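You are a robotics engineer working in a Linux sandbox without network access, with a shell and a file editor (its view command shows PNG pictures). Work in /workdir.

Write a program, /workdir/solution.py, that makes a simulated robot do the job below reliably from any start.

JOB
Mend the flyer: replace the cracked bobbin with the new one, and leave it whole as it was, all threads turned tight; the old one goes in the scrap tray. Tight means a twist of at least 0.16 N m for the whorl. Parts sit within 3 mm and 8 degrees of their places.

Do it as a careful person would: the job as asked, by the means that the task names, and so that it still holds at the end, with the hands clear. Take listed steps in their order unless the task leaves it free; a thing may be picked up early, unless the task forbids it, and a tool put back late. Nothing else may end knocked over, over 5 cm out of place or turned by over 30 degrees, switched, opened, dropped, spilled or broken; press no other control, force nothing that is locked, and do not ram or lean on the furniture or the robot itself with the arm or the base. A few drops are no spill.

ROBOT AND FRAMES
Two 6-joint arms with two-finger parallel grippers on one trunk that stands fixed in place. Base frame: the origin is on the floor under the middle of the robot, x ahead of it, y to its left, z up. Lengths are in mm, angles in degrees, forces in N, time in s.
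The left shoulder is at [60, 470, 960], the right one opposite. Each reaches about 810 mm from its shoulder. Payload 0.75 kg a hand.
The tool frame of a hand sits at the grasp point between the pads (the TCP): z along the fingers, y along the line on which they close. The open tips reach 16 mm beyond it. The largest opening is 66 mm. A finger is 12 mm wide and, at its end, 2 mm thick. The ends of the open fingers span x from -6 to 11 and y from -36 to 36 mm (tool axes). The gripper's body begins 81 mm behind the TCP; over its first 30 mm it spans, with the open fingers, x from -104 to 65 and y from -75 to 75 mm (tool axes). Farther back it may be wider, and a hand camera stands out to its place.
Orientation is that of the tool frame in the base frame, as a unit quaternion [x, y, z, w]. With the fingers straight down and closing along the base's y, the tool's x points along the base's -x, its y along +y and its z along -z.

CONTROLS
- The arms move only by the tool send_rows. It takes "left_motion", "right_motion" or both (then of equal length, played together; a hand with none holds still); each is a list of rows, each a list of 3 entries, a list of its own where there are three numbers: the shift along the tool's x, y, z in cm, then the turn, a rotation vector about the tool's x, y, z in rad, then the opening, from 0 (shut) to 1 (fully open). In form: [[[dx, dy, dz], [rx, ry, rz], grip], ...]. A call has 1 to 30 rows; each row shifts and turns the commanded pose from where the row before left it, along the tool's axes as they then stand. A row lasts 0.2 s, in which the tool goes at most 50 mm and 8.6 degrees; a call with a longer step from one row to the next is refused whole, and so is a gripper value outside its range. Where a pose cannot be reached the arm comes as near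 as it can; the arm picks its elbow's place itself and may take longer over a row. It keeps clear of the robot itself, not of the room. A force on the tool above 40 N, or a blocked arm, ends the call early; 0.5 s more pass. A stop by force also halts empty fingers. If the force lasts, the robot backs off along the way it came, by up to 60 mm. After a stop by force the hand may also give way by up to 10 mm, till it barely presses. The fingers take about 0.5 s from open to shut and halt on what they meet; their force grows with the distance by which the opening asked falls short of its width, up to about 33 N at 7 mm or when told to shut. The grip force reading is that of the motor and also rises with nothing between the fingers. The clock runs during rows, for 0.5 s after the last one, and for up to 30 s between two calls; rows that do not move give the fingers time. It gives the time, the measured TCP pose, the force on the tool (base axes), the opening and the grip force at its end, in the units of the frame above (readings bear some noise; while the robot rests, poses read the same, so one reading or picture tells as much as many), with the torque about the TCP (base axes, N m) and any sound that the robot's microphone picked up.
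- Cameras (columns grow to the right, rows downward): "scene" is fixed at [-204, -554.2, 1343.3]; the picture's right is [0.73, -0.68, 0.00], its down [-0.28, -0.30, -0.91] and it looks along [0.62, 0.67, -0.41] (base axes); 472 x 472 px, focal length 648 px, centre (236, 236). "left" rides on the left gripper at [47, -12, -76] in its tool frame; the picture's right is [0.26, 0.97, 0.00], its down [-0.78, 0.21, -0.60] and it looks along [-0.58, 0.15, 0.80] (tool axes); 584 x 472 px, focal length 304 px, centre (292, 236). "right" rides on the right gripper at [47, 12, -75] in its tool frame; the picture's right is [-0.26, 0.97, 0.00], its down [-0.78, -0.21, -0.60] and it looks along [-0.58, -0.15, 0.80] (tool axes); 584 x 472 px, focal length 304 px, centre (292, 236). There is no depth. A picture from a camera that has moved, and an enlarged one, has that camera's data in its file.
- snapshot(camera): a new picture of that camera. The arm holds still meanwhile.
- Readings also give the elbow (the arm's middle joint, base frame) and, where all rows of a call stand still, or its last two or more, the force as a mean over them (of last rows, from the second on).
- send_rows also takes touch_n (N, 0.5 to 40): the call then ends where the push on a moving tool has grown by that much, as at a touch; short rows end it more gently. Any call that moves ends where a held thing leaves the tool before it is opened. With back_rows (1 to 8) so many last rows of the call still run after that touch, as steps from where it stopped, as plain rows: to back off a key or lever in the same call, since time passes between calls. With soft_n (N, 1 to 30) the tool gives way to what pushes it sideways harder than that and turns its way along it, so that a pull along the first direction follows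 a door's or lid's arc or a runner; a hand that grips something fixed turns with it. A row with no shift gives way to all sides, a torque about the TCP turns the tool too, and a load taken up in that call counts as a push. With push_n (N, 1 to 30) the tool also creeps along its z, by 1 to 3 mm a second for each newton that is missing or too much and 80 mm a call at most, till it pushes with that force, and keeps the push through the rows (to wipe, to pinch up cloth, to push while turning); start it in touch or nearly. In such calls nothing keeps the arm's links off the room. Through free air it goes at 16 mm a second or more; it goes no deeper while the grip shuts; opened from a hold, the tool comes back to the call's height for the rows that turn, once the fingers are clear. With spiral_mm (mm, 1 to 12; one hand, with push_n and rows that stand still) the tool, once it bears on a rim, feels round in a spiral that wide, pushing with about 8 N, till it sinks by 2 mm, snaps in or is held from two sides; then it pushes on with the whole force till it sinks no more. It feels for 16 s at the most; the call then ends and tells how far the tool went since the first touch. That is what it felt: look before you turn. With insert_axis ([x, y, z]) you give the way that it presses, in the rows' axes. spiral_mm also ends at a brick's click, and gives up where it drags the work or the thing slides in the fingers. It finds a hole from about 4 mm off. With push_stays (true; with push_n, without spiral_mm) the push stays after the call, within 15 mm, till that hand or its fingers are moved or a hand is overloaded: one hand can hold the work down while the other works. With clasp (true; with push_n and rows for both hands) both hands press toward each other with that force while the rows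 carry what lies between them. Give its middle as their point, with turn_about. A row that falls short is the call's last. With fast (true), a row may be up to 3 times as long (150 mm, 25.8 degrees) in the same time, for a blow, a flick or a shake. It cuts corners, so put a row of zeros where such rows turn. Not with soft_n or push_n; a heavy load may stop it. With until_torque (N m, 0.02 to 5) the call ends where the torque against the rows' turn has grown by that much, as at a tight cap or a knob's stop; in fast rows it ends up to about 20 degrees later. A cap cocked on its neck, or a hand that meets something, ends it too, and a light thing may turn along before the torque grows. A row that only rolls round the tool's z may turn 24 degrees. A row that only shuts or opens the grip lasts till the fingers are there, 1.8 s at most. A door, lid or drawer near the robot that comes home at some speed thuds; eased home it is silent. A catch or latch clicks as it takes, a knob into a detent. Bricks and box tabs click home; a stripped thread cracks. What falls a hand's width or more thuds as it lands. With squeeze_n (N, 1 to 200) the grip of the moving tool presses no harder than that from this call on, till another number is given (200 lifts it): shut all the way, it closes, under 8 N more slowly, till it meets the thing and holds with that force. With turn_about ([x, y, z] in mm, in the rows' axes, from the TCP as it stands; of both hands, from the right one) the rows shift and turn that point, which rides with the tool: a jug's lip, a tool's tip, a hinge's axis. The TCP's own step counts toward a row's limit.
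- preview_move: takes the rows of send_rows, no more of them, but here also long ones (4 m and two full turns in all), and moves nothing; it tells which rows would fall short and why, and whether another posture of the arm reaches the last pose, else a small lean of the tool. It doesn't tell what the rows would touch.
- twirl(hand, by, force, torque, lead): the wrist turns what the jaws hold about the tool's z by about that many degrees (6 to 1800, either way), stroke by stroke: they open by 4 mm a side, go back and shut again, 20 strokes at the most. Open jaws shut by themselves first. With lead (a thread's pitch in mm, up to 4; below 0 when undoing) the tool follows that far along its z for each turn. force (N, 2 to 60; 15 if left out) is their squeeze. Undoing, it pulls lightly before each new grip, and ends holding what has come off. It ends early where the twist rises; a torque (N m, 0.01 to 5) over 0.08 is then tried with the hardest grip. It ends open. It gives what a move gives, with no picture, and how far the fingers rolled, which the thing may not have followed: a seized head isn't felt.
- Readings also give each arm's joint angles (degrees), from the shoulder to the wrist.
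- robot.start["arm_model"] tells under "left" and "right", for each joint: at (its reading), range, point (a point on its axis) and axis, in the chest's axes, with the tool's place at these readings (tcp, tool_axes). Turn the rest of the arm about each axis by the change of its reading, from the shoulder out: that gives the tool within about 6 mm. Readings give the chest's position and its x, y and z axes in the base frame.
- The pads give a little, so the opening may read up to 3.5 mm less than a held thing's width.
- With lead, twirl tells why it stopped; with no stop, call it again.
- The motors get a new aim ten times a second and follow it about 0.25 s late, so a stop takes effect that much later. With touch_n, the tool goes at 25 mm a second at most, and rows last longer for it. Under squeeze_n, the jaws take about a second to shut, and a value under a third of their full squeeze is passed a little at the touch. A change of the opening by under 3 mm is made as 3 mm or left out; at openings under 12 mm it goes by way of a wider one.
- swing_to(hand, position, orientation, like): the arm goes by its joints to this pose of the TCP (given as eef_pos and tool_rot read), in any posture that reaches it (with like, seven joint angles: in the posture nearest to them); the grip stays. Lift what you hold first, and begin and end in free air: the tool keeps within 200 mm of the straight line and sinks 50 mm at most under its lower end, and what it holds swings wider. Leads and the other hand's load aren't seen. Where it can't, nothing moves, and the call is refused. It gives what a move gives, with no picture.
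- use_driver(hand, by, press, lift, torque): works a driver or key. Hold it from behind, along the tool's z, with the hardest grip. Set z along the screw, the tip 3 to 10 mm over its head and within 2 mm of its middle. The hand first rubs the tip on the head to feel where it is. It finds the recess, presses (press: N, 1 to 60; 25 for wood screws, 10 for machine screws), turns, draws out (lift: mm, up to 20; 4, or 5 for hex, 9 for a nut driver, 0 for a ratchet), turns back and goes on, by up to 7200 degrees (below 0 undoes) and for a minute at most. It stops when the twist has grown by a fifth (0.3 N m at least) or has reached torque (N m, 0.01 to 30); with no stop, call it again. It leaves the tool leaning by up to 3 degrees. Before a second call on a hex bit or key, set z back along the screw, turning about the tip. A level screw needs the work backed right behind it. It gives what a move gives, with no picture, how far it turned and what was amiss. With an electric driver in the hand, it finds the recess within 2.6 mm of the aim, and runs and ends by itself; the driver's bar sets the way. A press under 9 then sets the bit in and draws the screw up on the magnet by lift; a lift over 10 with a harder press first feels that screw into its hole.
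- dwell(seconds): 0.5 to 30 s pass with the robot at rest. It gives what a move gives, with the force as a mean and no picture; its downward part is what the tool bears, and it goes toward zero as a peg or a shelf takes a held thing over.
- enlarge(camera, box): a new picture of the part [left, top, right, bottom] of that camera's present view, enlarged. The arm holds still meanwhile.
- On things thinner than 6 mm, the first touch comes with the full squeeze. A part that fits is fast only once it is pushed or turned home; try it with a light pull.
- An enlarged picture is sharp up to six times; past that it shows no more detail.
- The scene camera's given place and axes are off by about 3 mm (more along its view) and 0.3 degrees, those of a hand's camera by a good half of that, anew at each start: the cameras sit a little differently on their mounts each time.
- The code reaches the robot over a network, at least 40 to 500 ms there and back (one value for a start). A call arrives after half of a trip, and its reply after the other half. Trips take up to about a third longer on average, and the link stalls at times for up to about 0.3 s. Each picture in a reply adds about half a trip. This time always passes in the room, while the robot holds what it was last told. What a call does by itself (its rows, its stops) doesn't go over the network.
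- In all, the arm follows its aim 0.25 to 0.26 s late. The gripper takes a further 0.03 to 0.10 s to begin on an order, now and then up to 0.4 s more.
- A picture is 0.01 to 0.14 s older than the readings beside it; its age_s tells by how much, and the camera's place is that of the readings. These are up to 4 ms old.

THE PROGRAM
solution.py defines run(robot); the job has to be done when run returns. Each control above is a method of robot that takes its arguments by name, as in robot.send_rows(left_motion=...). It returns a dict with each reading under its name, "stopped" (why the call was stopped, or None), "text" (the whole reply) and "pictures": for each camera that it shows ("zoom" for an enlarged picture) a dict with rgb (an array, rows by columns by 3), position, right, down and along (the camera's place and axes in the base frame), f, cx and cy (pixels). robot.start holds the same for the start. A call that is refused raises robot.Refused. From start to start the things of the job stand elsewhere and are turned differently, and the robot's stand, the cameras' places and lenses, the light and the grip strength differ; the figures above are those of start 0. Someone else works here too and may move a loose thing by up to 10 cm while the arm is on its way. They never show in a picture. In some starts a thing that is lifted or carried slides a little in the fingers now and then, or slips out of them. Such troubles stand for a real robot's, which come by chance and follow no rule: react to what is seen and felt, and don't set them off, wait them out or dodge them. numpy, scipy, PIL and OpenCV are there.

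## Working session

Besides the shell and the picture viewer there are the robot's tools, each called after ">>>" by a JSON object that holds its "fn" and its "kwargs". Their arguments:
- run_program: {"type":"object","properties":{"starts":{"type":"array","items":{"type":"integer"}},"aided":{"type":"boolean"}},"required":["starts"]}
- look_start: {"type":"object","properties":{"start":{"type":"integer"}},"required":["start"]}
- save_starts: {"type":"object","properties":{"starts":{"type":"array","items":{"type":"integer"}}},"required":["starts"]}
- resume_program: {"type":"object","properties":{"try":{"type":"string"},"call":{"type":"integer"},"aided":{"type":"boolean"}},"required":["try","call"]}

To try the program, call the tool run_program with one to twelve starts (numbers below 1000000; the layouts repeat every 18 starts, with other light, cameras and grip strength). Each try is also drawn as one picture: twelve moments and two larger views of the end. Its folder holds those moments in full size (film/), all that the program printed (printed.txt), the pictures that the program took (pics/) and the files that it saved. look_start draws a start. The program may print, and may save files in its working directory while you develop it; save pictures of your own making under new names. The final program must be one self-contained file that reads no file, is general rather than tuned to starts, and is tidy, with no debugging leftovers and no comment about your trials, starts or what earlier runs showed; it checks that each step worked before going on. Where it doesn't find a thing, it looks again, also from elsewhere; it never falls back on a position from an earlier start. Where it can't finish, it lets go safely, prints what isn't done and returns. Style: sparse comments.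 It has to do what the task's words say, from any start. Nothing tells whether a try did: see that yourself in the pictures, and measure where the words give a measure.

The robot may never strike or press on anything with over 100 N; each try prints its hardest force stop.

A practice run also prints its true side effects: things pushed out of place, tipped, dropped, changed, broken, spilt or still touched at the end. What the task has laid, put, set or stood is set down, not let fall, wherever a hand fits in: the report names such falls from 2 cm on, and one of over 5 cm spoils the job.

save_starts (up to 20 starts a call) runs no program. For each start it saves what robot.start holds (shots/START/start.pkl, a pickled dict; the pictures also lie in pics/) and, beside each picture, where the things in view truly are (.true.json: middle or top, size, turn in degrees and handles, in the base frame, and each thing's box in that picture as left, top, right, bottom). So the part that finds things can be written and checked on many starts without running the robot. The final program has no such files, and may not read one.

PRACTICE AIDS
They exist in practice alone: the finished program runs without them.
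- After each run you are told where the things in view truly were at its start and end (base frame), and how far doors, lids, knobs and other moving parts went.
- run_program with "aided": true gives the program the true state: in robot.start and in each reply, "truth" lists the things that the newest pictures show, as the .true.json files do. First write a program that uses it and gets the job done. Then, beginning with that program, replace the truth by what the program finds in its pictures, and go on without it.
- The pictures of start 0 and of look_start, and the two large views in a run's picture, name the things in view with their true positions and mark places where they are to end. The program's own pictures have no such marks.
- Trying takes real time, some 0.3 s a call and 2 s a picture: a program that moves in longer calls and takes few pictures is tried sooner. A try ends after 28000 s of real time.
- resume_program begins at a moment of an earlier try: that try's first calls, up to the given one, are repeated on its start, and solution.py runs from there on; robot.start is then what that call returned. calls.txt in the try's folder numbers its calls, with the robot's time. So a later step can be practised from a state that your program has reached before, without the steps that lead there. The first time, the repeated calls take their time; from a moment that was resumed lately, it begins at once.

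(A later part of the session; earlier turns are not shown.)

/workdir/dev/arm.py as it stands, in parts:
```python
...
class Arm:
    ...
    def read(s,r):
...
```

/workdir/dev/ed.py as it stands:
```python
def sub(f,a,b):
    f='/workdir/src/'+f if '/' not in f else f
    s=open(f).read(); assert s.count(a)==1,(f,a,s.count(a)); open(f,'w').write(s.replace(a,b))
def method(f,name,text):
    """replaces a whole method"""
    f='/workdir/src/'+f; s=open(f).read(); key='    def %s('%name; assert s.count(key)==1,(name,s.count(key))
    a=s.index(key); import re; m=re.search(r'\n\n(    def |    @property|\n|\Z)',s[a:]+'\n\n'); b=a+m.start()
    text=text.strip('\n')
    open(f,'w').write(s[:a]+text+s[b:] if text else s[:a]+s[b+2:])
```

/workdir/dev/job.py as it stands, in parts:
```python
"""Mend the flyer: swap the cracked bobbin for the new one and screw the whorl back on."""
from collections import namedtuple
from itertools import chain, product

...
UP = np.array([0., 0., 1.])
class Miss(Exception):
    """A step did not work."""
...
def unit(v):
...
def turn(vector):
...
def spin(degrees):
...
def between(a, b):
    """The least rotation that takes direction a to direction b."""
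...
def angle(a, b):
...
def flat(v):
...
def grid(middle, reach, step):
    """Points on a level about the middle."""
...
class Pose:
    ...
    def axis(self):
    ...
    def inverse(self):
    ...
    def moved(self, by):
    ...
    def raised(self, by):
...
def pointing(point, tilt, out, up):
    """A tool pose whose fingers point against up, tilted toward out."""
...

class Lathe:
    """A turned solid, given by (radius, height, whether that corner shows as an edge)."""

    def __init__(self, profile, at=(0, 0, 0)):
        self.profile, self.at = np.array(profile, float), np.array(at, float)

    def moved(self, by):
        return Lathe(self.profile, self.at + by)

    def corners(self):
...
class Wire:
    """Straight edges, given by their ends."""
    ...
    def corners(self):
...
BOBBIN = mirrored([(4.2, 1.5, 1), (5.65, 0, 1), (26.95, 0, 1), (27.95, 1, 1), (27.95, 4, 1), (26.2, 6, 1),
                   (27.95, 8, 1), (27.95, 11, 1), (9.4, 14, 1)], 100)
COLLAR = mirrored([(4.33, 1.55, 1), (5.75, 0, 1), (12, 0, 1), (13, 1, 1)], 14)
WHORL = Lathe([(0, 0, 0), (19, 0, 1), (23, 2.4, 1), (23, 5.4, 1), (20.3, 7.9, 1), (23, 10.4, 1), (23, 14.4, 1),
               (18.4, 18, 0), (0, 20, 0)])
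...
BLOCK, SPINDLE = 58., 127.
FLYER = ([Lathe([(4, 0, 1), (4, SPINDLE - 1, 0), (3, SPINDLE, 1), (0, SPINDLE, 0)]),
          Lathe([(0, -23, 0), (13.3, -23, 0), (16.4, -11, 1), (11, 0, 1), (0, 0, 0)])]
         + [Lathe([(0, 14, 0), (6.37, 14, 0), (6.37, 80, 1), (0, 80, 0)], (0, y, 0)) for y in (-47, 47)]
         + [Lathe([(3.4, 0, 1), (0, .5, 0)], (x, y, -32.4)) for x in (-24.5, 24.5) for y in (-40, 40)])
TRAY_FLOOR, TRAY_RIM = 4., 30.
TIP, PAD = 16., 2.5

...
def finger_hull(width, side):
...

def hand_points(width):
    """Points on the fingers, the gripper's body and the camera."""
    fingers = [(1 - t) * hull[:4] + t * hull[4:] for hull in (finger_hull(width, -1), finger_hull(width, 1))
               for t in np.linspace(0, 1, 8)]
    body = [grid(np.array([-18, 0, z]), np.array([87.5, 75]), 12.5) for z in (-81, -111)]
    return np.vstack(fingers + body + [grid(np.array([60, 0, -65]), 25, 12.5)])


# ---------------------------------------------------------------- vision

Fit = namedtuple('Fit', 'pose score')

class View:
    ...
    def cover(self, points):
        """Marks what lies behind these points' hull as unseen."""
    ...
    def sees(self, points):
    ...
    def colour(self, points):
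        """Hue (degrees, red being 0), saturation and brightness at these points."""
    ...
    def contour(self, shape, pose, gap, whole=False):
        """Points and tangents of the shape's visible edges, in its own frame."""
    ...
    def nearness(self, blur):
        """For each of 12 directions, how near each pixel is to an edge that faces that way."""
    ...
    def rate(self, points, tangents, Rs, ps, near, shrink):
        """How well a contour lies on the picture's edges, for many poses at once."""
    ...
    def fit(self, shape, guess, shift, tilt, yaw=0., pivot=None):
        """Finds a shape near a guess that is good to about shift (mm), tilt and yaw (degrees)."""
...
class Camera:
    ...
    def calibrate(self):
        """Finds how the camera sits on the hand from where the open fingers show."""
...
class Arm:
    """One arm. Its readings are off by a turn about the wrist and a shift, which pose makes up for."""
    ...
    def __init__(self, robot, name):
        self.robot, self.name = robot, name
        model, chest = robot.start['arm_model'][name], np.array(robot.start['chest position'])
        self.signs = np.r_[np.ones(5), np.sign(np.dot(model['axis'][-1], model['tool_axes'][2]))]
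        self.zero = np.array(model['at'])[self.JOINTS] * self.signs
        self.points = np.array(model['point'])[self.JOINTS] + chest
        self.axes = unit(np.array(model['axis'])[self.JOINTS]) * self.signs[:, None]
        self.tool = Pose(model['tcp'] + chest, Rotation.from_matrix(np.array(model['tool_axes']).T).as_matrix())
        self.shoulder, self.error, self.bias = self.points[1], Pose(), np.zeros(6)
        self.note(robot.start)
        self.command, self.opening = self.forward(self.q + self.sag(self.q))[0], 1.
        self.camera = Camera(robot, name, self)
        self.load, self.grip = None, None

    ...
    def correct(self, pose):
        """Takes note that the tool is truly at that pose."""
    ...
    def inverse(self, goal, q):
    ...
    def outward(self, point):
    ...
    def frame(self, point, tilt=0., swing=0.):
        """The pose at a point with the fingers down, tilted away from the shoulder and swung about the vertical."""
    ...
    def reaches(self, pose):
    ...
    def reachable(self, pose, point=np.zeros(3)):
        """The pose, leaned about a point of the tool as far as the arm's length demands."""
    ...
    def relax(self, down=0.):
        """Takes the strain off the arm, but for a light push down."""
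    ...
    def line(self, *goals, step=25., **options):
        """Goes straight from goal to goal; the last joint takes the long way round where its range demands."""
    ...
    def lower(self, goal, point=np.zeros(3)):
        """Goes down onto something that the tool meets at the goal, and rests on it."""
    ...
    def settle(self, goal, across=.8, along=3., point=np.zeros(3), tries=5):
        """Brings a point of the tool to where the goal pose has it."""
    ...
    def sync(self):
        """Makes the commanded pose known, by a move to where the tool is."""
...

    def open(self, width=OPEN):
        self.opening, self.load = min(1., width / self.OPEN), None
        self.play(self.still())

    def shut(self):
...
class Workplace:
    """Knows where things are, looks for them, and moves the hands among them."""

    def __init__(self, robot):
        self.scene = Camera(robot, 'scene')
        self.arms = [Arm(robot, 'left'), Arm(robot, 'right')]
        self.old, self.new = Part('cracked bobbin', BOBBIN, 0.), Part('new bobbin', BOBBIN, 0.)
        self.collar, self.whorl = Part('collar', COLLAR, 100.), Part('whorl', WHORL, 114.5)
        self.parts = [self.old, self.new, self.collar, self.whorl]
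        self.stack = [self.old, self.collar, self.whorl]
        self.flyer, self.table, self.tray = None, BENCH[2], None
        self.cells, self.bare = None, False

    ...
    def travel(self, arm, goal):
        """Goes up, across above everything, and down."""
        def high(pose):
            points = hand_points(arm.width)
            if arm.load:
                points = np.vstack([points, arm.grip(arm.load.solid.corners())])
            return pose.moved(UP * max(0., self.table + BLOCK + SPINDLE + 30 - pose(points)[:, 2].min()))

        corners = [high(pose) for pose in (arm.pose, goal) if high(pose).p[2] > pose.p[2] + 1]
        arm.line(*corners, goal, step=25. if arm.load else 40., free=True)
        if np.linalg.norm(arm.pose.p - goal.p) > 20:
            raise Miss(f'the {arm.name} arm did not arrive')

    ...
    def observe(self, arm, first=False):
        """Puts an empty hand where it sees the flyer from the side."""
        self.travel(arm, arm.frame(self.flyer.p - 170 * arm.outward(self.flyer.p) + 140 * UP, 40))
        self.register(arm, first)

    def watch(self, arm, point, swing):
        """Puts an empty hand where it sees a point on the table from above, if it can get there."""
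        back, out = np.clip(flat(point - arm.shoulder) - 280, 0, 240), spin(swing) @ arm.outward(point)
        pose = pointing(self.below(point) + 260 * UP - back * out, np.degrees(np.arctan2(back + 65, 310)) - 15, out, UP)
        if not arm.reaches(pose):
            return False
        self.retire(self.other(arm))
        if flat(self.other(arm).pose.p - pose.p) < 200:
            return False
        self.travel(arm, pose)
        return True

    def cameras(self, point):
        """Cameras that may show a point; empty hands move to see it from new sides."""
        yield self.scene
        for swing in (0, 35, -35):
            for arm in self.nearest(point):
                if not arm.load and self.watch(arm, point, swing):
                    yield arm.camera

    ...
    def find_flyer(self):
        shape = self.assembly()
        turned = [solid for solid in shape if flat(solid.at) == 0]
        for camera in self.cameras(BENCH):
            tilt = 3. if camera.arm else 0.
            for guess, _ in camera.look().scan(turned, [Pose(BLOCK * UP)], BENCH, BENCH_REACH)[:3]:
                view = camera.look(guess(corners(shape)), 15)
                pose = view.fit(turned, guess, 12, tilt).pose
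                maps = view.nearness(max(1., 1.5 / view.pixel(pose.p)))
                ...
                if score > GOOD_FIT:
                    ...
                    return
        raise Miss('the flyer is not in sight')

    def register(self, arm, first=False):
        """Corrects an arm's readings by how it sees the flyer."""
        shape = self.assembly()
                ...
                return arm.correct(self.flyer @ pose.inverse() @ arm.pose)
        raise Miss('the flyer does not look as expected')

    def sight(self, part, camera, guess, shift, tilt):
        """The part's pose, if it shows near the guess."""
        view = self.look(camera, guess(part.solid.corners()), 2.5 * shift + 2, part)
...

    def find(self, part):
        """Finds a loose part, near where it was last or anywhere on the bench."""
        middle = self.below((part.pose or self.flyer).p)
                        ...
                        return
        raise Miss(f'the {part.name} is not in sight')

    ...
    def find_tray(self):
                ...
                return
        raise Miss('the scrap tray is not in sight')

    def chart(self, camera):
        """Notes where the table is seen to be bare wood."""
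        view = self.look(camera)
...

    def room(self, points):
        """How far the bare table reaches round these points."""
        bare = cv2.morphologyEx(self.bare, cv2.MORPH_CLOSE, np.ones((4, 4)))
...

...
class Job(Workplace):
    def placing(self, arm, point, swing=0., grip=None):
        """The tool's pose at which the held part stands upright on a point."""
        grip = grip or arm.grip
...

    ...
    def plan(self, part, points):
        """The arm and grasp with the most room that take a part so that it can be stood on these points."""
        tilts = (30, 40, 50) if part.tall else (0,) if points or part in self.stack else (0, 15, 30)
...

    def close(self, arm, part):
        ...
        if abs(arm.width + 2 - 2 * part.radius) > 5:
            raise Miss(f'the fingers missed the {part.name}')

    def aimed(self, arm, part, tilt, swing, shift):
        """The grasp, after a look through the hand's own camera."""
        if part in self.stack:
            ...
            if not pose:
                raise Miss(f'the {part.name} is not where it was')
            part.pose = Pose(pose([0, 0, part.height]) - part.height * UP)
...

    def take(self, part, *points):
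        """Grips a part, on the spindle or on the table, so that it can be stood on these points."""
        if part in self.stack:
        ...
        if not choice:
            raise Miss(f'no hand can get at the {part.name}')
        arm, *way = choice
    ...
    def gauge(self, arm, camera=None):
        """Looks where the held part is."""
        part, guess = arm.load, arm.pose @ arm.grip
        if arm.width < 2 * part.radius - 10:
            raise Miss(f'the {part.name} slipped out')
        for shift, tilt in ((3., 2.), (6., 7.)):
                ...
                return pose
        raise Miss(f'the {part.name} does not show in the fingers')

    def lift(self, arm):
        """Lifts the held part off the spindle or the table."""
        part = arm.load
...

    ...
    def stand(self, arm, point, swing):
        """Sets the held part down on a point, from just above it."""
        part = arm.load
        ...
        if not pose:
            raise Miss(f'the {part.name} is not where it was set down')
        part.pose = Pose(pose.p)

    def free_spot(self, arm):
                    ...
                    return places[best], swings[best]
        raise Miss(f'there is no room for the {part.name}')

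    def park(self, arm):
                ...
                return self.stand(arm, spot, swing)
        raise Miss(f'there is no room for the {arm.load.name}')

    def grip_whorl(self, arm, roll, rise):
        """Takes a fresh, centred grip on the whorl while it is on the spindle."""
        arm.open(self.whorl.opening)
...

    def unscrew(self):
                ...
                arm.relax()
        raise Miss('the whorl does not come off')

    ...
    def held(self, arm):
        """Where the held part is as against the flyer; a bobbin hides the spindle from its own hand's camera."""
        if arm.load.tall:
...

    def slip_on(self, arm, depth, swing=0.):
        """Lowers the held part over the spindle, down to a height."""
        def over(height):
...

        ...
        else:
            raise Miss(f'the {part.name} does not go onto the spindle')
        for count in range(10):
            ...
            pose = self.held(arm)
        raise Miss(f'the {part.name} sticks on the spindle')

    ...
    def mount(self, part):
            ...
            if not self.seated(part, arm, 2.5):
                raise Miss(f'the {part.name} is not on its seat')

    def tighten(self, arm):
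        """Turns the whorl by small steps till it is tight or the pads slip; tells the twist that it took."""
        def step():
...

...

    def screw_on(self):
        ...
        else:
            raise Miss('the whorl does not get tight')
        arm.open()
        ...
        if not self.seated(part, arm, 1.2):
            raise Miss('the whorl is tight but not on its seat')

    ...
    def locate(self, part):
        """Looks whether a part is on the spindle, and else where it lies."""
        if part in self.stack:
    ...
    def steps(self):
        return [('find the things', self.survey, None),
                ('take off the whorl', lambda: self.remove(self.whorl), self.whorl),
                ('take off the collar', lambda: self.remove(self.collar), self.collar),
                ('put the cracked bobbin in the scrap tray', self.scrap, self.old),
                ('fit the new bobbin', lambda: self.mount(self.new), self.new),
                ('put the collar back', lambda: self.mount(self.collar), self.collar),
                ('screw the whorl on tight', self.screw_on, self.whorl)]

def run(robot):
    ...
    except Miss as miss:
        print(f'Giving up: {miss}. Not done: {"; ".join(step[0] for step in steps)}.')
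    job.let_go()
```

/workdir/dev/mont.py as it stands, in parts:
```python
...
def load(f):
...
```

View /tmp/m.png

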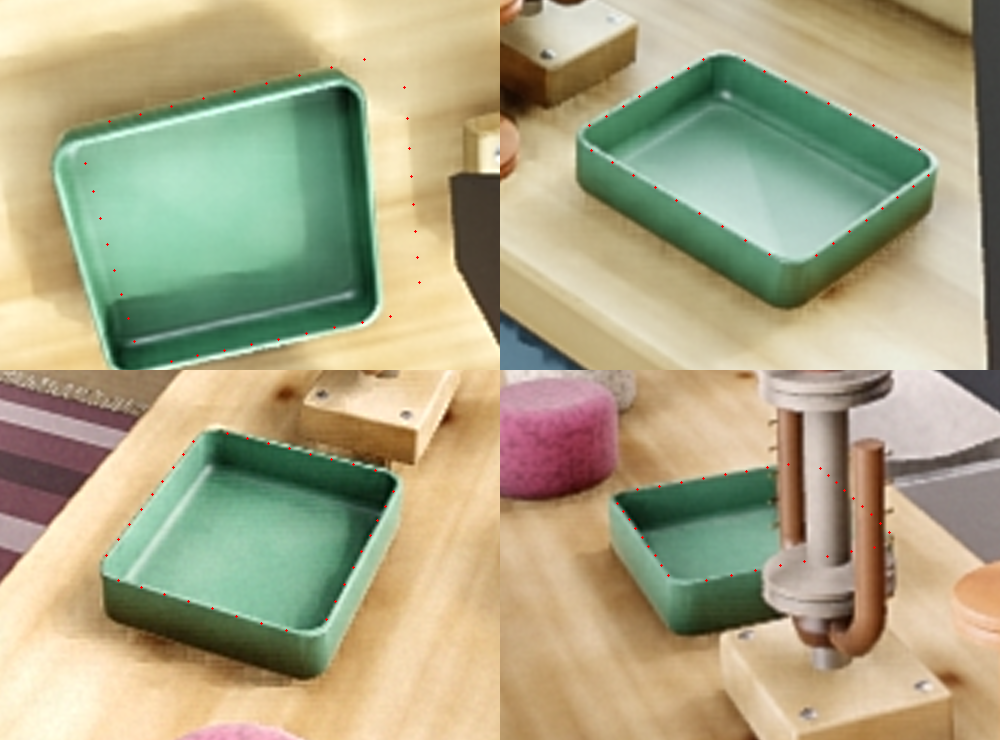

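```bash
cd /workdir && cp -r src src_v1 && cat > /tmp/e1.py <<'E'
import sys; sys.path.insert(0,'dev')
from ed import *
sub('b_shapes.py','''TRAY_FLOOR, TRAY_RIM = 4., 30.
''','''TRAY_FLOOR, TRAY_RIM, TRAY_HALF = 4., 30., np.array([66.5, 56.5])
TRAY = [Wire([[(s * 66.5, y, TRAY_RIM) for y in (-48, 48)] for s in (-1, 1)]
             + [[(x, s * 56.5, TRAY_RIM) for x in (-58, 58)] for s in (-1, 1)])]
''')
s=open('src/b_shapes.py').read(); a=s.index('def hand_points')
open('src/b_shapes.py','w').write(s[:a]+'''def hand_points(width):
    """Points on the fingers, the gripper's body and the camera."""
    fingers = []
    for hull, t in product((finger_hull(width, -1), finger_hull(width, 1)), np.linspace(0, 1, 8)):
        ring = ((1 - t) * hull[:4] + t * hull[4:])[[0, 1, 3, 2]]
        fingers += [ring, (ring + np.roll(ring, 1, 0)) / 2]
    body = [grid(np.array([-18, 0, z]), np.array([87.5, 75]), 12.5) for z in (-81, -111)]
    return np.vstack(fingers + body + [grid(np.array([60, 0, -65]), 25, 12.5)])


''')
method('c_vision.py','scan','''
    def scan(self, shape, rests, middle, reach, blur=0.):
        """The likeliest poses of a shape within reach of a point, given how it may rest on that level."""
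        rng, found, cells = np.random.default_rng(0), [], grid(middle, reach, 80)
        blur = max(1.5, blur / self.pixel(middle))
        maps = self.nearness(blur)
        for cell in cells[self.sees(cells[:, None] + grid(0 * UP, 40, 40)).any(1) & (self.depth(cells) > 50)]:
            pixel = self.pixel(cell)
            places = grid(cell, 40, max(1., blur * pixel))
            for rest in rests:
                points, tangents = self.contour(shape, rest.moved(cell), blur * pixel, True)
                some, Rs = rng.permutation(len(points))[:150], np.tile(rest.R, (len(places), 1, 1))
                rates = self.rate(points[some], tangents[some], Rs, places + rest.p, *maps)
                found.append(Fit(rest.moved(places[rates.argmax()]), rates.max()))
        return [fit.pose for fit in sorted(found, key=lambda fit: -fit.score)]
''')
E
python3 /tmp/e1.py; cat > src/e_job.py <<'E'
# ---------------------------------------------------------------- the workplace

BENCH, BENCH_REACH = np.array([480., 0., 780.]), np.array([200., 480.])
AHEAD = np.array([1., 0., 0.])
GOOD_FIT, CELL = .42, 5.


class Part:
    def __init__(self, name, solid, seat):
        self.name, self.solid, self.seat, self.pose = name, solid, seat, None
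        self.radius, self.height = solid.profile[:, :2].max(0)
        self.tall, self.reversible = self.height > 2 * self.radius, solid is not WHORL
        self.opening = min(2 * self.radius + 15, Arm.OPEN)
        self.middle, self.flip = self.height / 2 * UP, Pose(self.height * UP, np.diag([1, -1, -1]))

    @property
    def lies(self):
        return abs(self.pose.axis[2]) < .99

    def lying(self):
        """The ways in which it may lie on its side."""
        yaws = range(0, 180 if self.reversible else 360, 10 if self.tall else 20)
        return [Pose(self.radius * UP, spin(yaw) @ between(UP, AHEAD)) @ Pose(-self.middle) for yaw in yaws]

    def note(self, pose):
        """Takes a pose as it was seen; one that is nearly level counts as level."""
        if self.reversible and pose.axis[2] < 0:
            pose = pose @ self.flip
        if abs(pose.axis[2]) > .99:
            R = between(pose.axis, np.sign(pose.axis[2]) * UP) @ pose.R
            pose = Pose(pose(2 * self.middle), R) @ Pose(-2 * self.middle)
        self.pose = pose


class Workplace:
    """Knows where things are, looks for them, and moves the hands among them."""

    def __init__(self, robot):
        self.robot, self.scene = robot, Camera(robot, 'scene')
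        self.arms = [Arm(robot, 'left'), Arm(robot, 'right')]
        self.old, self.new = Part('cracked bobbin', BOBBIN, 0.), Part('new bobbin', BOBBIN, 0.)
        self.collar, self.whorl = Part('collar', COLLAR, 100.), Part('whorl', WHORL, 114.5)
        self.parts = [self.old, self.new, self.collar, self.whorl]
        self.stack = [self.old, self.collar, self.whorl]
        self.flyer, self.table, self.tray = None, BENCH[2], None
        self.cells, self.bare = None, False

    def other(self, arm):
        return self.arms[arm is self.arms[0]]

    def nearest(self, point):
        return sorted(self.arms, key=lambda arm: flat(arm.shoulder - point))

    def below(self, point):
        return np.r_[point[:2], self.table]

    def assembly(self):
        return FLYER + [part.solid.moved(part.seat * UP) for part in self.stack]

    def loose(self, but=None):
        return [part for part in self.parts if part.pose and part is not but and part not in self.stack]

    def in_tray(self, part, margin=0.):
        points = (self.tray.inverse() @ part.pose)(part.solid.corners())
        return part not in self.stack and (np.abs(points[:, :2]) < TRAY_HALF + margin).all()

    def obstacles(self, but):
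        """Rounded boxes that stand on the table: the pose of the top's middle, half the sides, and the radius."""
        boxes = [(self.flyer.raised(-33), (34, 50), 0), (self.flyer.raised(14), (0, 40), 14)]
        if but not in self.stack:
            boxes += [(self.flyer @ Pose([0, y, 80]), 0, 9) for y in (-47, 47)]
            boxes += [(self.flyer.raised(part.seat + part.height), 0, part.radius) for part in self.stack]
            boxes += [(self.flyer.raised(SPINDLE), 0, 9)]
        for side in np.vstack([np.eye(2), -np.eye(2)]):
            boxes.append((self.tray @ Pose([*side * TRAY_HALF, TRAY_RIM]), TRAY_HALF * (side == 0), 3))
        for part in self.loose(but):
            points = part.pose(part.solid.corners())
            middle = points.mean(0)
            boxes.append((Pose([*middle[:2], points[:, 2].max()]), 0, flat(points - middle).max()))
        return boxes

    def clearance(self, poses, part):
        """The least gap between the things on the table and a hand that is open for a part, at each pose."""
        hand = hand_points(part.opening)
        points = np.array([pose(hand) for pose in poses])
        gaps = [points[..., 2] - self.table + 2 * np.maximum(hand[:, 2] + 40, 0) * (points[..., 2] > self.table - 20)]
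        for top, half, radius in self.obstacles(part):
            local = top.inverse()(points)
            gaps.append(np.maximum(flat(np.maximum(np.abs(local[..., :2]) - half, 0)) - radius, local[..., 2]))
        return np.min(gaps, (0, 2))

    def travel(self, arm, goal):
        """Goes up, across above everything, and down."""
        def high(pose):
            points = hand_points(arm.width)
            if arm.load:
                points = np.vstack([points, arm.grip(arm.load.solid.corners())])
            return pose.moved(UP * max(0., self.table + BLOCK + SPINDLE + 30 - pose(points)[:, 2].min()))

        bends = [high(pose) for pose in (arm.pose, goal) if high(pose).p[2] > pose.p[2] + 1]
        arm.line(*bends, goal, step=25. if arm.load else 40., free=True)
        if np.linalg.norm(arm.pose.p - goal.p) > 20:
            raise Miss(f'the {arm.name} arm did not arrive')

    def retire(self, arm):
        home = arm.frame(arm.shoulder + [290, -arm.side * 60, 290], 35)
        if not arm.load and np.linalg.norm(home.p - arm.pose.p) > 40:
            self.travel(arm, home)

    def observe(self, arm, swing=0., first=False):
        """Puts an empty hand where it sees the flyer from the side."""
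        out = spin(swing) @ arm.outward(self.flyer.p)
        self.travel(arm, pointing(self.flyer.p - 170 * out + 140 * UP, 40, out, UP))
        self.register(arm, first)
        return out

    def watch(self, arm, point, swing):
        """Puts an empty hand where it sees a point on the table from above, if it can get there."""
        back, out = np.clip(flat(point - arm.shoulder) - 280, 0, 240), spin(swing) @ arm.outward(point)
        tilt = np.degrees(np.arctan2(back + 65, 310)) - 15
        pose = pointing(self.below(point) + 260 * UP - back * out, tilt, out, UP)
        if arm.load or not arm.reaches(pose):
            return False
        self.retire(self.other(arm))
        if flat(self.other(arm).pose.p - pose.p) < 200:
            return False
        self.travel(arm, pose)
        return True

    def cameras(self, point, swings=(0, 35, -35)):
        """Cameras that may show a point; empty hands move to see it from new sides."""
        yield self.scene
        for swing, arm in product(swings, self.nearest(point)):
            if self.watch(arm, point, swing):
                yield arm.camera

    def look(self, camera, points=None, margin=0., but=None):
        view, arm = camera.look(points, margin), camera.arm
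        if arm and arm.load and arm.load is not but:
            view.cover((arm.pose @ arm.grip)(arm.load.solid.corners()))
        return view

    def find_flyer(self):
        shape = self.assembly()
        turned = [solid for solid in shape if flat(solid.at) == 0]
        for camera in self.cameras(BENCH):
            tilt = 3. if camera.arm else 0.
            for guess in camera.look().scan(turned, [Pose(BLOCK * UP)], BENCH, BENCH_REACH)[:3]:
                view = camera.look(guess(corners(shape)), 15)
                pose = view.fit(turned, guess, 12, tilt).pose
                maps = view.nearness(max(1., 1.5 / view.pixel(pose.p)))
                pose = max((pose @ Pose(R=spin(yaw)) for yaw in range(0, 180, 3)),
                           key=lambda at: view.rate(*view.contour(shape, at, 2., True), at.R[None], at.p[None], *maps))
                pose, score = view.fit(shape, pose, 2, tilt, 3)
                if score > GOOD_FIT:
                    self.flyer, self.table = Pose(pose.p, between(pose.axis, UP) @ pose.R), pose.p[2] - BLOCK
                    self.cells = grid(self.below(pose.p) + 20 * AHEAD, np.array([175, 450]), CELL).reshape(71, 181, 3)
                    return
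        raise Miss('the flyer is not in sight')

    def register(self, arm, first=False):
        """Corrects an arm's readings by how it sees the flyer."""
        shape = self.assembly()
        for shift, tilt, yaw in [(3., 1.2, 1.), (8., 3., 3.), (13., 4., 4.), (18., 5., 5.)][first:]:
            view = self.look(arm.camera, self.flyer(corners(shape)), 3 * shift)
            pose, score = view.fit(shape, self.flyer, shift, tilt, yaw, arm.pose.p)
            if score > GOOD_FIT:
                return arm.correct(self.flyer @ pose.inverse() @ arm.pose)
        raise Miss('the flyer does not look as expected')

    def sight(self, part, camera, guess, shift, tilt, least=GOOD_FIT):
        """The part's pose, if it shows near the guess."""
        view = self.look(camera, guess(part.solid.corners()), 2.5 * shift + 2, part)
        pose, score = view.fit([part.solid], guess, shift, tilt, tilt * flat(guess.axis), guess(part.middle))
        return pose if score > least else None

    def search(self, part, camera, middle):
        """Looks for a part through one camera, first standing and then lying."""
        view = self.look(camera)
        taken = [other.pose(other.middle) for other in self.loose(part)] + [self.flyer.p]
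        for rests, blur, tilt in (([Pose()], 0., 2.), (part.lying(), part.height / 30, 10.)):
            tried = list(taken)
            for guess in view.scan([part.solid], rests, middle, 240, blur):
                if len(tried) < len(taken) + 3 and flat(guess(part.middle) - tried).min() > 25:
                    tried.append(guess(part.middle))
                    pose = self.sight(part, camera, guess, 8, tilt, .5)
                    if pose and -12 < pose(part.solid.corners())[:, 2].min() - self.table < 35:
                        return pose

    def find(self, part):
        """Finds a loose part, near where it was last or anywhere on the bench."""
        pose = part.pose and self.sight(part, self.scene, part.pose, 3, 1., .5)
        if pose:
            return part.note(pose)
        last = self.below((part.pose or self.flyer).p)
        for aside, swings in ((0, (0, 35, -35)), (250, (0,)), (-250, (0,))):
            middle = last + [0, aside, 0]
            for camera in self.cameras(middle, swings):
                pose = self.search(part, camera, middle)
                if pose:
                    return part.note(pose)
        raise Miss(f'the {part.name} is not in sight')

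    def find_tray(self):
        def green(pose):
            hue, saturation, _ = view.colour(pose(grid(TRAY_RIM * UP, 45, 9)))
            return np.mean((abs(hue - 145) < 45) & (saturation > .1)) > .35

        middle = self.below((self.tray or self.flyer).p)
        for camera in self.cameras(middle):
            view = self.look(camera)
            guesses = view.scan(TRAY, [Pose(R=spin(yaw)) for yaw in range(0, 180, 10)], middle, 240, 4)
            fits = [view.fit(TRAY, guess, 3, 1. if camera.arm else 0., 5) for guess in islice(filter(green, guesses), 4)]
            pose, score = max(fits, key=lambda fit: fit.score, default=(None, 0))
            if score > .6:
                self.tray = Pose(self.below(pose.p), between(pose.axis, UP) @ pose.R)
                return
        raise Miss('the scrap tray is not in sight')

    def chart(self, camera):
        """Notes where the table is seen to be bare wood."""
        view = self.look(camera)
        (hue, saturation, value), seen = view.colour(self.cells), view.sees(self.cells)
        if seen.any():
            wood = ((abs(hue - np.median(hue[seen])) < 16) & (value > .4 * np.median(value[seen]))
                    & (saturation > .4 * np.median(saturation[seen])) & (saturation < .7))
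            self.bare = self.bare | cv2.morphologyEx(np.uint8(seen & wood), cv2.MORPH_OPEN, np.ones((3, 3)))

    def room(self, points):
        """How far the bare table reaches round these points."""
        bare = cv2.morphologyEx(self.bare, cv2.MORPH_CLOSE, np.ones((4, 4)))
        room = CELL * cv2.distanceTransform(np.pad(bare, 1), cv2.DIST_L2, 5)
        at = np.clip(np.rint((points - self.cells[0, 0])[..., :2] / CELL) + 1, 0, np.array(room.shape) - 1).astype(int)
        return room[at[..., 0], at[..., 1]]

    def comfort(self, poses, part):
        """How well a hand at each pose keeps to bare table, and off what stands at the back of the bench."""
        hand = hand_points(part.opening)
        points = np.array([pose(hand) for pose in poses])
        room = np.where(points[..., 2] < self.table + 60, self.room(points), np.inf).min(1)
        beyond = np.where(points[..., 2] < self.table + 160, points[..., 0] - self.flyer.p[0] - 160, 0).max(1)
        return .7 * np.minimum(room, 25) - 2 * np.maximum(beyond, 0)

    def survey(self):
        for arm in self.arms:
            arm.camera.calibrate()
            arm.sync()
            self.retire(arm)
        self.find_flyer()
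        near, far = self.nearest(self.flyer.p)
        self.observe(far, first=True)
        self.retire(far)
        self.observe(near, first=True)
        for y in (300 * near.side, 130 * near.side):
            self.travel(near, pointing(self.below(self.flyer.p) + [-110, y, 320], 0, AHEAD, UP))
            self.chart(near.camera)
        self.retire(near)
        self.find(self.new)
        self.find_tray()


E
cat > src/f_job.py <<'E'
# ---------------------------------------------------------------- handling

HOVER = SPINDLE + 13


class Handling(Workplace):
    """Picks parts up, wherever they are, and sets them down."""

    def placing(self, arm, point, swing=0., grip=None):
        """The tool's pose at which the held part stands upright on a point."""
        grip = grip or arm.grip
        R = arm.frame(point, grip_tilt(grip), swing).R
        R = between(R @ grip.axis, UP) @ R
        return Pose(point - R @ grip.p, R)

    def setting(self, arm, point, swing):
        """As placing, but a low part that was taken lying is turned only as far as the table lets the hand."""
        part, tilt = arm.load, grip_tilt(arm.grip)
        if part.tall or abs(tilt) < 35:
            return self.placing(arm, point, swing)
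        pose = arm.frame(point, np.sign(tilt) * (30 if abs(tilt) < 90 else 46), swing)
        points = (pose @ arm.grip)(part.solid.corners())
        return pose.moved(point - [*points.mean(0)[:2], points[:, 2].min()])

    def grasping(self, arm, part, tilt, swing):
        """A bobbin is held by a flange and a low part by its rim, with the fingertips at the table if it stands."""
        up = part.pose.axis
        out = unit(up[2] * up - UP) if part.lies else arm.outward(part.pose.p)
        out = turn(np.radians(swing) * up) @ out
        if part.tall:
            return pointing(part.pose([0, 0, part.height - 6]), tilt, out, up) @ Pose([-PAD, 0, 0])
        pose = pointing(part.pose(part.middle), tilt, out, up)
        pose = pose @ Pose([0 if part is self.whorl and not tilt else -PAD, 0, -9])
        foot = part.pose(part.solid.corners())[:, 2].min()
        return pose if part.lies else pose.moved(UP * (foot - pose([[-2, 0, TIP], [9, 0, TIP]])[:, 2].min()))

    def ways(self, part, points):
        """The tilts and swings at which a part may be taken."""
        if part in self.stack:
            return product((30, 40, 50) if part.tall else (0,), (0,))
        if part.tall:
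            return product((50, 60, 70), range(-45, 46, 15)) if part.lies else product((30, 40, 50), range(-135, 136, 15))
        if points:
            tilts = (0,) if part.pose.axis[2] > .99 else ()
        elif part.lies:
            tilts = (55, 65, -55, -65, 115, -115)
        else:
            tilts = (0, 15, 30, -15, -30) if part.pose.axis[2] > 0 else (142, -142, 180)
        return product(tilts, range(-165, 181, 15))

    def plan(self, part, points):
        """The arm and grasp with the most room that take a part so that it can be stood on these points."""
        ends = [part.pose] + [part.pose @ part.flip] * (part.lies and part.reversible)
        options = []
        for arm, end, (tilt, swing) in product(self.arms, ends, self.ways(part, points)):
            part.pose = end
            grasp = self.grasping(arm, part, tilt, swing)
            poses = [self.placing(arm, point, 0, grasp.inverse() @ end) for point in points]
            spare = min(arm.spare(pose) for pose in poses + [grasp])
            gap = self.clearance([grasp.raised(-back) for back in (0, 35, 70)], part).min() if spare > -35 else 0
            if gap > (6 if points and not part.tall else 2) and grasp.axis[2] < -.6:
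                strain = .1 * angle(grasp.R[:, 1], arm.frame(grasp.p).R[:, 1]) + 30 * abs(grasp.R[2, 1])
                merit = min(gap, 25) + min(spare, 20) + .5 * self.comfort([grasp], part)[0] - strain - .3 * abs(tilt)
                options.append((merit, arm, end, tilt, swing))
        for _, arm, part.pose, tilt, swing in sorted(options, key=lambda option: -option[0]):
            if all(arm.reaches(arm.reachable(self.grasping(arm, part, tilt, swing).raised(-back))) for back in (0, 65)):
                return arm, tilt, swing
        part.pose = ends[0]

    def close(self, arm, part):
        arm.shut()
        if abs(arm.width + 2 - 2 * part.radius) > 5:
            raise Miss(f'the fingers missed the {part.name}')

    def aimed(self, arm, part, tilt, swing, shift):
        """The grasp, after a look through the hand's own camera."""
        if part in self.stack:
            self.register(arm)
        else:
            pose = self.sight(part, arm.camera, part.pose, shift, 1. + shift * part.lies)
            if not pose:
                raise Miss(f'the {part.name} is not where it was')
            if part.lies:
                part.pose = pose
            else:
                part.note(pose)
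        return self.grasping(arm, part, tilt, swing)

    def take(self, part, *points):
        """Grips a part, on the spindle or on the table, so that it can be stood on these points."""
        if part in self.stack:
            part.pose = self.flyer.raised(part.seat)
        choice = self.plan(part, points)
        for _ in range(3):
            if not choice and points:
                self.park(self.lift(self.take(part)))
                choice = self.plan(part, points)
        if not choice:
            raise Miss(f'no hand can get at the {part.name}')
        arm, *way = choice
        self.retire(self.other(arm))
        arm.sync()
        arm.open(part.opening)
        self.travel(arm, self.grasping(arm, part, *way).raised(-65))
        arm.line(self.aimed(arm, part, *way, 6).raised(-32), free=True)
        grasp, offset = self.aimed(arm, part, *way, 2), np.zeros(3)
        if part.tall or part.lies:
            arm.settle(grasp, along=2)
        else:
            for left in (2, 1, 0):
                arm.settle(grasp.moved(offset + 6 * UP), 1.2)
                arm.lower(grasp.moved(offset))
                grasp = self.aimed(arm, part, *way, 2)
                error = grasp.p - arm.pose.p
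                worst = max(abs(error @ grasp.R[:, 0]), .6 * abs(error @ grasp.R[:, 1]), -error[2])
                if worst < (2.5 if left else 4):
                    break
                offset += np.r_[.8 * error[:2], min(error[2], 0)]
            else:
                raise Miss(f'the fingers do not get down to the {part.name}')
        grip = arm.pose.inverse() @ part.pose
        self.close(arm, part)
        arm.load, arm.grip = part, grip.moved([0, -grip([0, 0, part.height - 6])[1], 0])
        return arm

    def gauge(self, arm, camera=None):
        """Looks where the held part is."""
        part, guess = arm.load, arm.pose @ arm.grip
        if not arm.holds():
            raise Miss(f'the {part.name} slipped out')
        for shift, tilt in ((3., 2.), (6., 7.), (10., 15.)):
            pose = self.sight(part, camera or arm.camera, guess, shift, tilt)
            if pose:
                arm.grip = arm.pose.inverse() @ pose
                return pose
        raise Miss(f'the {part.name} does not show in the fingers')

    def lift(self, arm):
        """Lifts the held part off the spindle or the table."""
        part, rise = arm.load, 30
        if part in self.stack:
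            rise = HOVER + 5 - self.flyer.inverse()((arm.pose @ arm.grip).p)[2]
            self.stack.remove(part)
        arm.line(arm.pose.moved(rise * UP), step=10)
        self.gauge(arm)
        return arm

    def release(self, arm):
        part = arm.load
        part.note(arm.pose @ arm.grip)
        arm.open(part.opening)
        arm.line(arm.pose.raised(-45))

    def stand(self, arm, point, swing):
        """Sets the held part down on a point, from just above it."""
        part = arm.load
        self.gauge(arm)
        arm.line(self.setting(arm, point + 12 * UP, swing), step=15)
        arm.lower(self.setting(arm, point, swing), arm.grip.p)
        self.release(arm)
        pose = self.sight(part, arm.camera, part.pose, 4, 1.) if not part.lies else None
        pose = pose or self.search(part, arm.camera, point)
        if not pose:
            raise Miss(f'the {part.name} is not where it was set down')
        part.note(pose)

    def free_spot(self, arm):
        """A bare spot near the flyer and away from the table's edge where the hand has room, and the swing for it."""
        part, spots = arm.load, self.cells[11:54:3, ::3].reshape(-1, 3)
        spots = spots[abs(flat(spots - arm.shoulder) - 425) < 145]
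        for camera in chain([None], self.cameras(self.flyer.p - 150 * arm.outward(self.flyer.p))):
            if camera:
                self.chart(camera)
            options = list(product(spots[self.room(spots) > part.radius + 15], range(-135, 136, 45)))
            if not options:
                continue
            poses = [self.setting(arm, *option) for option in options]
            places, swings = (np.array(column) for column in zip(*options))
            gaps, offsets = self.clearance(poses, part), places - self.flyer.p
            merit = (np.minimum(gaps, 40) + self.comfort(poses, part) + .3 * np.minimum(self.room(places), 60)
                     - .06 * flat(offsets) + .15 * np.minimum(offsets[:, 0], 0) - .04 * np.abs(swings))
            for best in np.argsort(-merit):
                if gaps[best] > 8 and all(arm.reaches(poses[best].moved(up * UP)) for up in (0, 200)):
                    return options[best]
        raise Miss(f'there is no room for the {part.name}')

    def park(self, arm):
        for _ in range(3):
            spot, swing = self.free_spot(arm)
            self.travel(arm, self.setting(arm, spot + 135 * UP, swing))
            if self.new in self.loose(arm.load):
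                self.find(self.new)
            if self.clearance([self.setting(arm, spot, swing)], arm.load)[0] > 6:
                return self.stand(arm, spot, swing)
        raise Miss(f'there is no room for the {arm.load.name}')

    def let_go(self):
        """Sets down what is still held and lifts the hands away."""
        for arm in sorted(self.arms, key=lambda arm: arm.holds()):
            arm.sync()
            if arm.holds():
                self.park(arm)
            elif arm.opening == 0:
                if arm.load:
                    arm.load.pose = arm.pose @ arm.grip
                arm.open()
            self.retire(arm)


# ---------------------------------------------------------------- the job

THREAD, FULL_THREAD = 5., 1440.  # mm and degrees from tight to free
TIGHT, ENOUGH = .26, .19  # N m


class Job(Handling):
    undone = 0.

    def grip_whorl(self, arm, roll):
        """Takes a fresh, centred grip on the whorl while it is on the spindle."""
        rise = THREAD * np.clip(self.undone / FULL_THREAD, 0, 1)
        arm.open(self.whorl.opening)
        arm.roll(roll)
        arm.settle(arm.frame(self.flyer([0, 0, self.whorl.seat + rise + 12]), 0, -roll), .8, 4)
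        self.close(arm, self.whorl)

    def comes_free(self, arm):
        """Pulls lightly on the whorl."""
        start = arm.pose
        for least in (4, 11):
            arm.line(arm.pose.moved(13 * UP), step=7)
            if arm.pose.p[2] < start.p[2] + least:
                arm.relax()
                return False
        arm.load, arm.grip = self.whorl, start.inverse() @ self.flyer.raised(self.whorl.seat + THREAD)
        return True

    def unscrew(self):
        arm, helper = self.nearest(self.flyer.p)
        self.retire(helper)
        arm.open(self.whorl.opening)
        self.travel(arm, arm.frame(self.flyer([0, 0, 170]), 0, -160))
        self.register(arm)
        arm.line(arm.frame(self.flyer([0, 0, 145]), 0, -160))
        self.register(arm)
        for _ in range(14):
            self.grip_whorl(arm, 160)
            start, roll = arm.pose, arm.q[5]
            if self.undone < 90:
                arm.roll(135, 4)
                if flat(arm.pose.p - start.p) > 3:
                    continue
            arm.roll(-160, until_torque=.15)
            self.undone += roll - arm.q[5]
            if self.undone > FULL_THREAD and self.comes_free(arm):
                return arm
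        raise Miss('the whorl does not come off')

    def remove(self, part):
        """Takes a part off the spindle and stands it on the table."""
        if part in self.stack:
            self.park(self.lift(self.unscrew() if part is self.whorl else self.take(part)))
        elif self.in_tray(part, 20):
            self.park(self.lift(self.take(part)))

    def scrap(self):
        part = self.old
        self.find_tray()
        if part.pose and self.in_tray(part):
            return
        points = [self.tray([0, 0, TRAY_FLOOR])] + [self.flyer([0, 0, HOVER])] * (part in self.stack)
        arm = self.lift(self.take(part, *points))
        for _ in range(3):
            point = self.tray([0, 0, TRAY_FLOOR])
            swings = [swing for swing in (0, 25, -25, 50, -50) if arm.reaches(self.placing(arm, point, swing))]
            if not swings:
                break
            gaps = self.clearance([self.placing(arm, point, swing) for swing in swings], part)
            swing = swings[np.argmax(np.minimum(gaps, 25))]
            self.travel(arm, self.placing(arm, point + 100 * UP, swing))
            self.find_tray()
            if flat(self.tray.p - point) < 15:
                self.stand(arm, self.tray([0, 0, TRAY_FLOOR]), swing)
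                if self.in_tray(part):
                    return
                break
        raise Miss(f'the {part.name} is not in the tray')

    def held(self, arm):
        """Where the held part is as against the flyer; a bobbin hides the spindle from its own hand's camera."""
        if arm.load.tall:
            return self.flyer.inverse() @ self.gauge(arm, self.other(arm).camera)
        self.register(arm)
        return self.flyer.inverse() @ self.gauge(arm)

    def assist(self, arm):
        """Brings the other hand's camera to the held bobbin; a look from a second side takes out its error in depth."""
        helper = self.other(arm)
        (u, p), (v, q) = [(self.observe(helper, swing), self.gauge(arm, helper.camera).p)
                          for swing in (-40 * helper.side, 0)]
        depth = np.linalg.solve(np.c_[u, -v][:2], (q - p)[:2])[1]
        helper.correct(helper.pose.moved(np.clip(depth, -4, 4) * v))
        return v

    def slip_on(self, arm, depth, swing=0.):
        """Lowers the held part over the spindle, down to a height."""
        def over(height):
            return arm.reachable(self.placing(arm, self.flyer([0, 0, height]) + aside, swing), arm.grip.p)

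        part, aside = arm.load, 0.
        self.travel(arm, over(HOVER + 10))
        unsure = self.assist(arm) if part.tall else .5 * unit(-arm.pose.R[:, 0] * [1, 1, 0])
        for aside in np.outer((0, -2, 2, -4, 4), unsure):
            for _ in range(5):
                pose = self.held(arm)
                lean = angle((arm.pose @ arm.grip).axis, (over(pose.p[2]) @ arm.grip).axis)
                if flat(self.flyer(pose.p) - self.flyer.p - aside) < 1 and abs(pose.p[2] - HOVER) < 6 and lean < 2:
                    break
                arm.settle(over(HOVER), .6, 4, arm.grip.p)
            if depth < SPINDLE - 15:
                arm.line(over(SPINDLE - 13), step=6, hold=True)
            else:
                arm.lower(over(depth), arm.grip.p)
            pose = self.held(arm)
            if pose.p[2] < SPINDLE - 4.5 and flat(pose.p) < 5:
                break
            arm.line(arm.pose.moved((HOVER - pose.p[2]) * UP), step=10)
        else:
            raise Miss(f'the {part.name} does not go onto the spindle')
        for count in range(10):
            if pose.p[2] < depth + 2.5 + .5 * count:
                return
            goal = arm.pose.moved(-min(pose.p[2] - depth, 40) * UP)
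            if pose.p[2] - depth > 40:
                arm.line(goal, step=8)
            else:
                arm.lower(goal)
            pose = self.held(arm)
        raise Miss(f'the {part.name} sticks on the spindle')

    def seated(self, part, arm, within):
        """Whether a part shows on the spindle, within so much of its seat."""
        self.register(arm)
        pose = self.sight(part, arm.camera, self.flyer.raised(part.seat + within / 3), within / 2, 1.5)
        offset = pose and self.flyer.inverse()(pose.p) - part.seat * UP
        return pose is not None and flat(offset) < 5 and abs(offset[2]) < within

    def mount(self, part):
        if part not in self.stack:
            arm = self.lift(self.take(part, self.flyer([0, 0, HOVER if part.tall else SPINDLE])))
            self.slip_on(arm, part.seat)
            self.release(arm)
            self.stack.append(part)
            if not self.seated(part, arm, 3):
                raise Miss(f'the {part.name} is not on its seat')

    def tighten(self, arm):
        """Turns the whorl by small steps till it is tight or the pads slip; tells the twist that it took."""
        def step():
            arm.roll(arm.inverse(arm.command, arm.q)[5] + 1.5)
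            return arm.twist

        arm.open(self.whorl.opening)
        arm.roll(-10)
        friction = np.mean([step() for _ in range(7)][2:])
        self.grip_whorl(arm, 0)
        start, twists, most = arm.pose, [0.], 0.
        for count in range(36):
            twists.append(step() - friction)
            if flat(arm.pose.p - start.p) > 3:
                break
            most = max(most, np.mean(twists[-2:]))
            if most > TIGHT or count > 12 and np.mean(twists[-4:]) < .04:
                break
        arm.relax()
        return most

    def screw_on(self):
        part = self.whorl
        arm = self.lift(self.unscrew() if part in self.stack else self.take(part, self.flyer([0, 0, part.seat])))
        self.undone = FULL_THREAD
        self.slip_on(arm, part.seat + THREAD, 160)
        self.stack.append(part)
        arm.load = None
        for _ in range(12):
            roll = arm.q[5]
            arm.relax(2.5)
            stopped = arm.roll(160, 9, until_torque=.12)
            self.undone = max(0., self.undone + roll - arm.q[5])
            if stopped and any(self.tighten(arm) > ENOUGH for _ in range(3 if self.undone < 140 else 1)):
                break
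            self.grip_whorl(arm, -160)
        else:
            raise Miss('the whorl does not get tight')
        self.undone = 0.
        arm.open()
        arm.line(arm.pose.raised(-45))
        self.observe(arm)
        if not self.seated(part, arm, 1.2):
            raise Miss('the whorl is tight but not on its seat')

    def locate(self, part):
        """Looks whether a part is on the spindle, and else where it lies."""
        arm, rest = self.nearest(self.flyer.p)[0], [other for other in self.stack if other is not part]
        self.stack = rest + [part]
        with suppress(Miss):
            self.observe(arm)
            if self.seated(part, arm, 8 if part is self.whorl else 3):
                return
        self.stack = rest
        self.observe(arm)
        self.retire(arm)
        self.find(part)

    def attempt(self, step, part):
        for left in (4, 3, 2, 1, 0):
            try:
                if left < 4:
                    self.let_go()
                    if part:
                        self.locate(part)
                return step()
            except (Miss, self.robot.Refused) as trouble:
                if not left:
                    raise Miss(trouble)
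                print(f'Trying again: {trouble}.')

    def steps(self):
        return [('find the things', self.survey, None),
                ('take off the whorl', lambda: self.remove(self.whorl), self.whorl),
                ('take off the collar', lambda: self.remove(self.collar), self.collar),
                ('put the cracked bobbin in the scrap tray', self.scrap, self.old),
                ('fit the new bobbin', lambda: self.mount(self.new), self.new),
                ('put the collar back', lambda: self.mount(self.collar), self.collar),
                ('screw the whorl on tight', self.screw_on, self.whorl)]


def run(robot):
    job = Job(robot)
    steps = job.steps()
    try:
        while steps:
            job.attempt(*steps[0][1:])
            steps.pop(0)
    except Miss as miss:
        print(f'Giving up: {miss}. Not done: {"; ".join(step[0] for step in steps)}.')
    try:
        job.attempt(job.let_go, None)
    except Miss as miss:
        print(f'The hands are not clear: {miss}.')
E
cat > /tmp/e2.py <<'E'
import sys; sys.path.insert(0,'dev')
from ed import *
sub('a_geometry.py','from itertools import chain, product','from contextlib import suppress\nfrom itertools import chain, islice, product')
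sub('a_geometry.py','''class Lathe:''','''def grip_tilt(grip):
    """By how much the fingers are tilted when a part that they hold at this pose stands upright."""
    return np.degrees(np.arctan2(-grip.axis[0], -grip.axis[2]))


class Lathe:''')
sub('d_arm.py','''        self.shoulder, self.error, self.bias = self.points[1], Pose(), np.zeros(6)
''','''        self.shoulder, self.side = self.points[1], np.sign(self.points[1, 1])
        self.error, self.bias = Pose(), np.zeros(6)
''')
sub('d_arm.py','''    def open(self, width=OPEN):''','''    def holds(self):
        return self.load is not None and self.width > 2 * self.load.radius - 10

    def open(self, width=OPEN):''')
E
python3 /tmp/e2.py; python3 dev/build.py; cd dev; python3 -c "import job"; python3 -m pyflakes job.py; cat p1.py
```

```text
from c1 import *
class R:
    Refused=Exception
rng=np.random.default_rng(1)
for s in range(18):
    r=R(); r.start=pickle.load(open(f'../shots/{s}/start.pkl','rb')); T=truths(s); J=Job(r)
    J.flyer=Pose(np.array(T['cracked bobbin']['centre'])-[0,0,50]); J.tray=J.below(J.flyer.p+[-15,-165,0]); J.stack=[]
    J.old.pose=Pose(J.tray+4*UP); nb=J.below(np.array(T['new bobbin']['centre'])); J.new.pose=Pose(nb)
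    t=time.time(); c=J.plan(J.new,[J.flyer([0,0,HOVER])]); t=time.time()-t
    g=J.grasping(c[0],J.new,*c[1:]); fails=[]
    for k in range(25):
        d=rng.normal(size=3)*[1,1,0]; p=nb+unit(d)*rng.uniform(40,100)
        if flat(p-J.flyer.p)<85 or flat(p-J.tray)<100 or p[0]<320: continue
        J.new.pose=Pose(p)
        if not J.plan(J.new,[J.flyer([0,0,HOVER])]): fails.append((np.round(p-J.flyer.p)[:2],bool(J.plan(J.new,[]))))
    J.new.pose=Pose(nb)
    print(s,nb-J.flyer.p,c[0].name,c[1:],'gap %.0f'%J.clearance([g],J.new)[0],'t %.2f'%t,'maxx',g(hand_points(66))[:,0].max().round(),fails)
J.stack=[J.new]
for y in range(200,-60,-20):
    row=''
    for x in range(-120,181,20):
        p=J.below(J.flyer.p+[x,y,0]); J.collar.pose=Pose(p)
        row+=' ' if flat(p-J.flyer.p)<60 else 'V' if J.plan(J.collar,[J.flyer([0,0,SPINDLE])]) else 't' if J.plan(J.collar,[]) else '.'
    print('%4d'%y,row)
python3.13: No module named pyflakes
```

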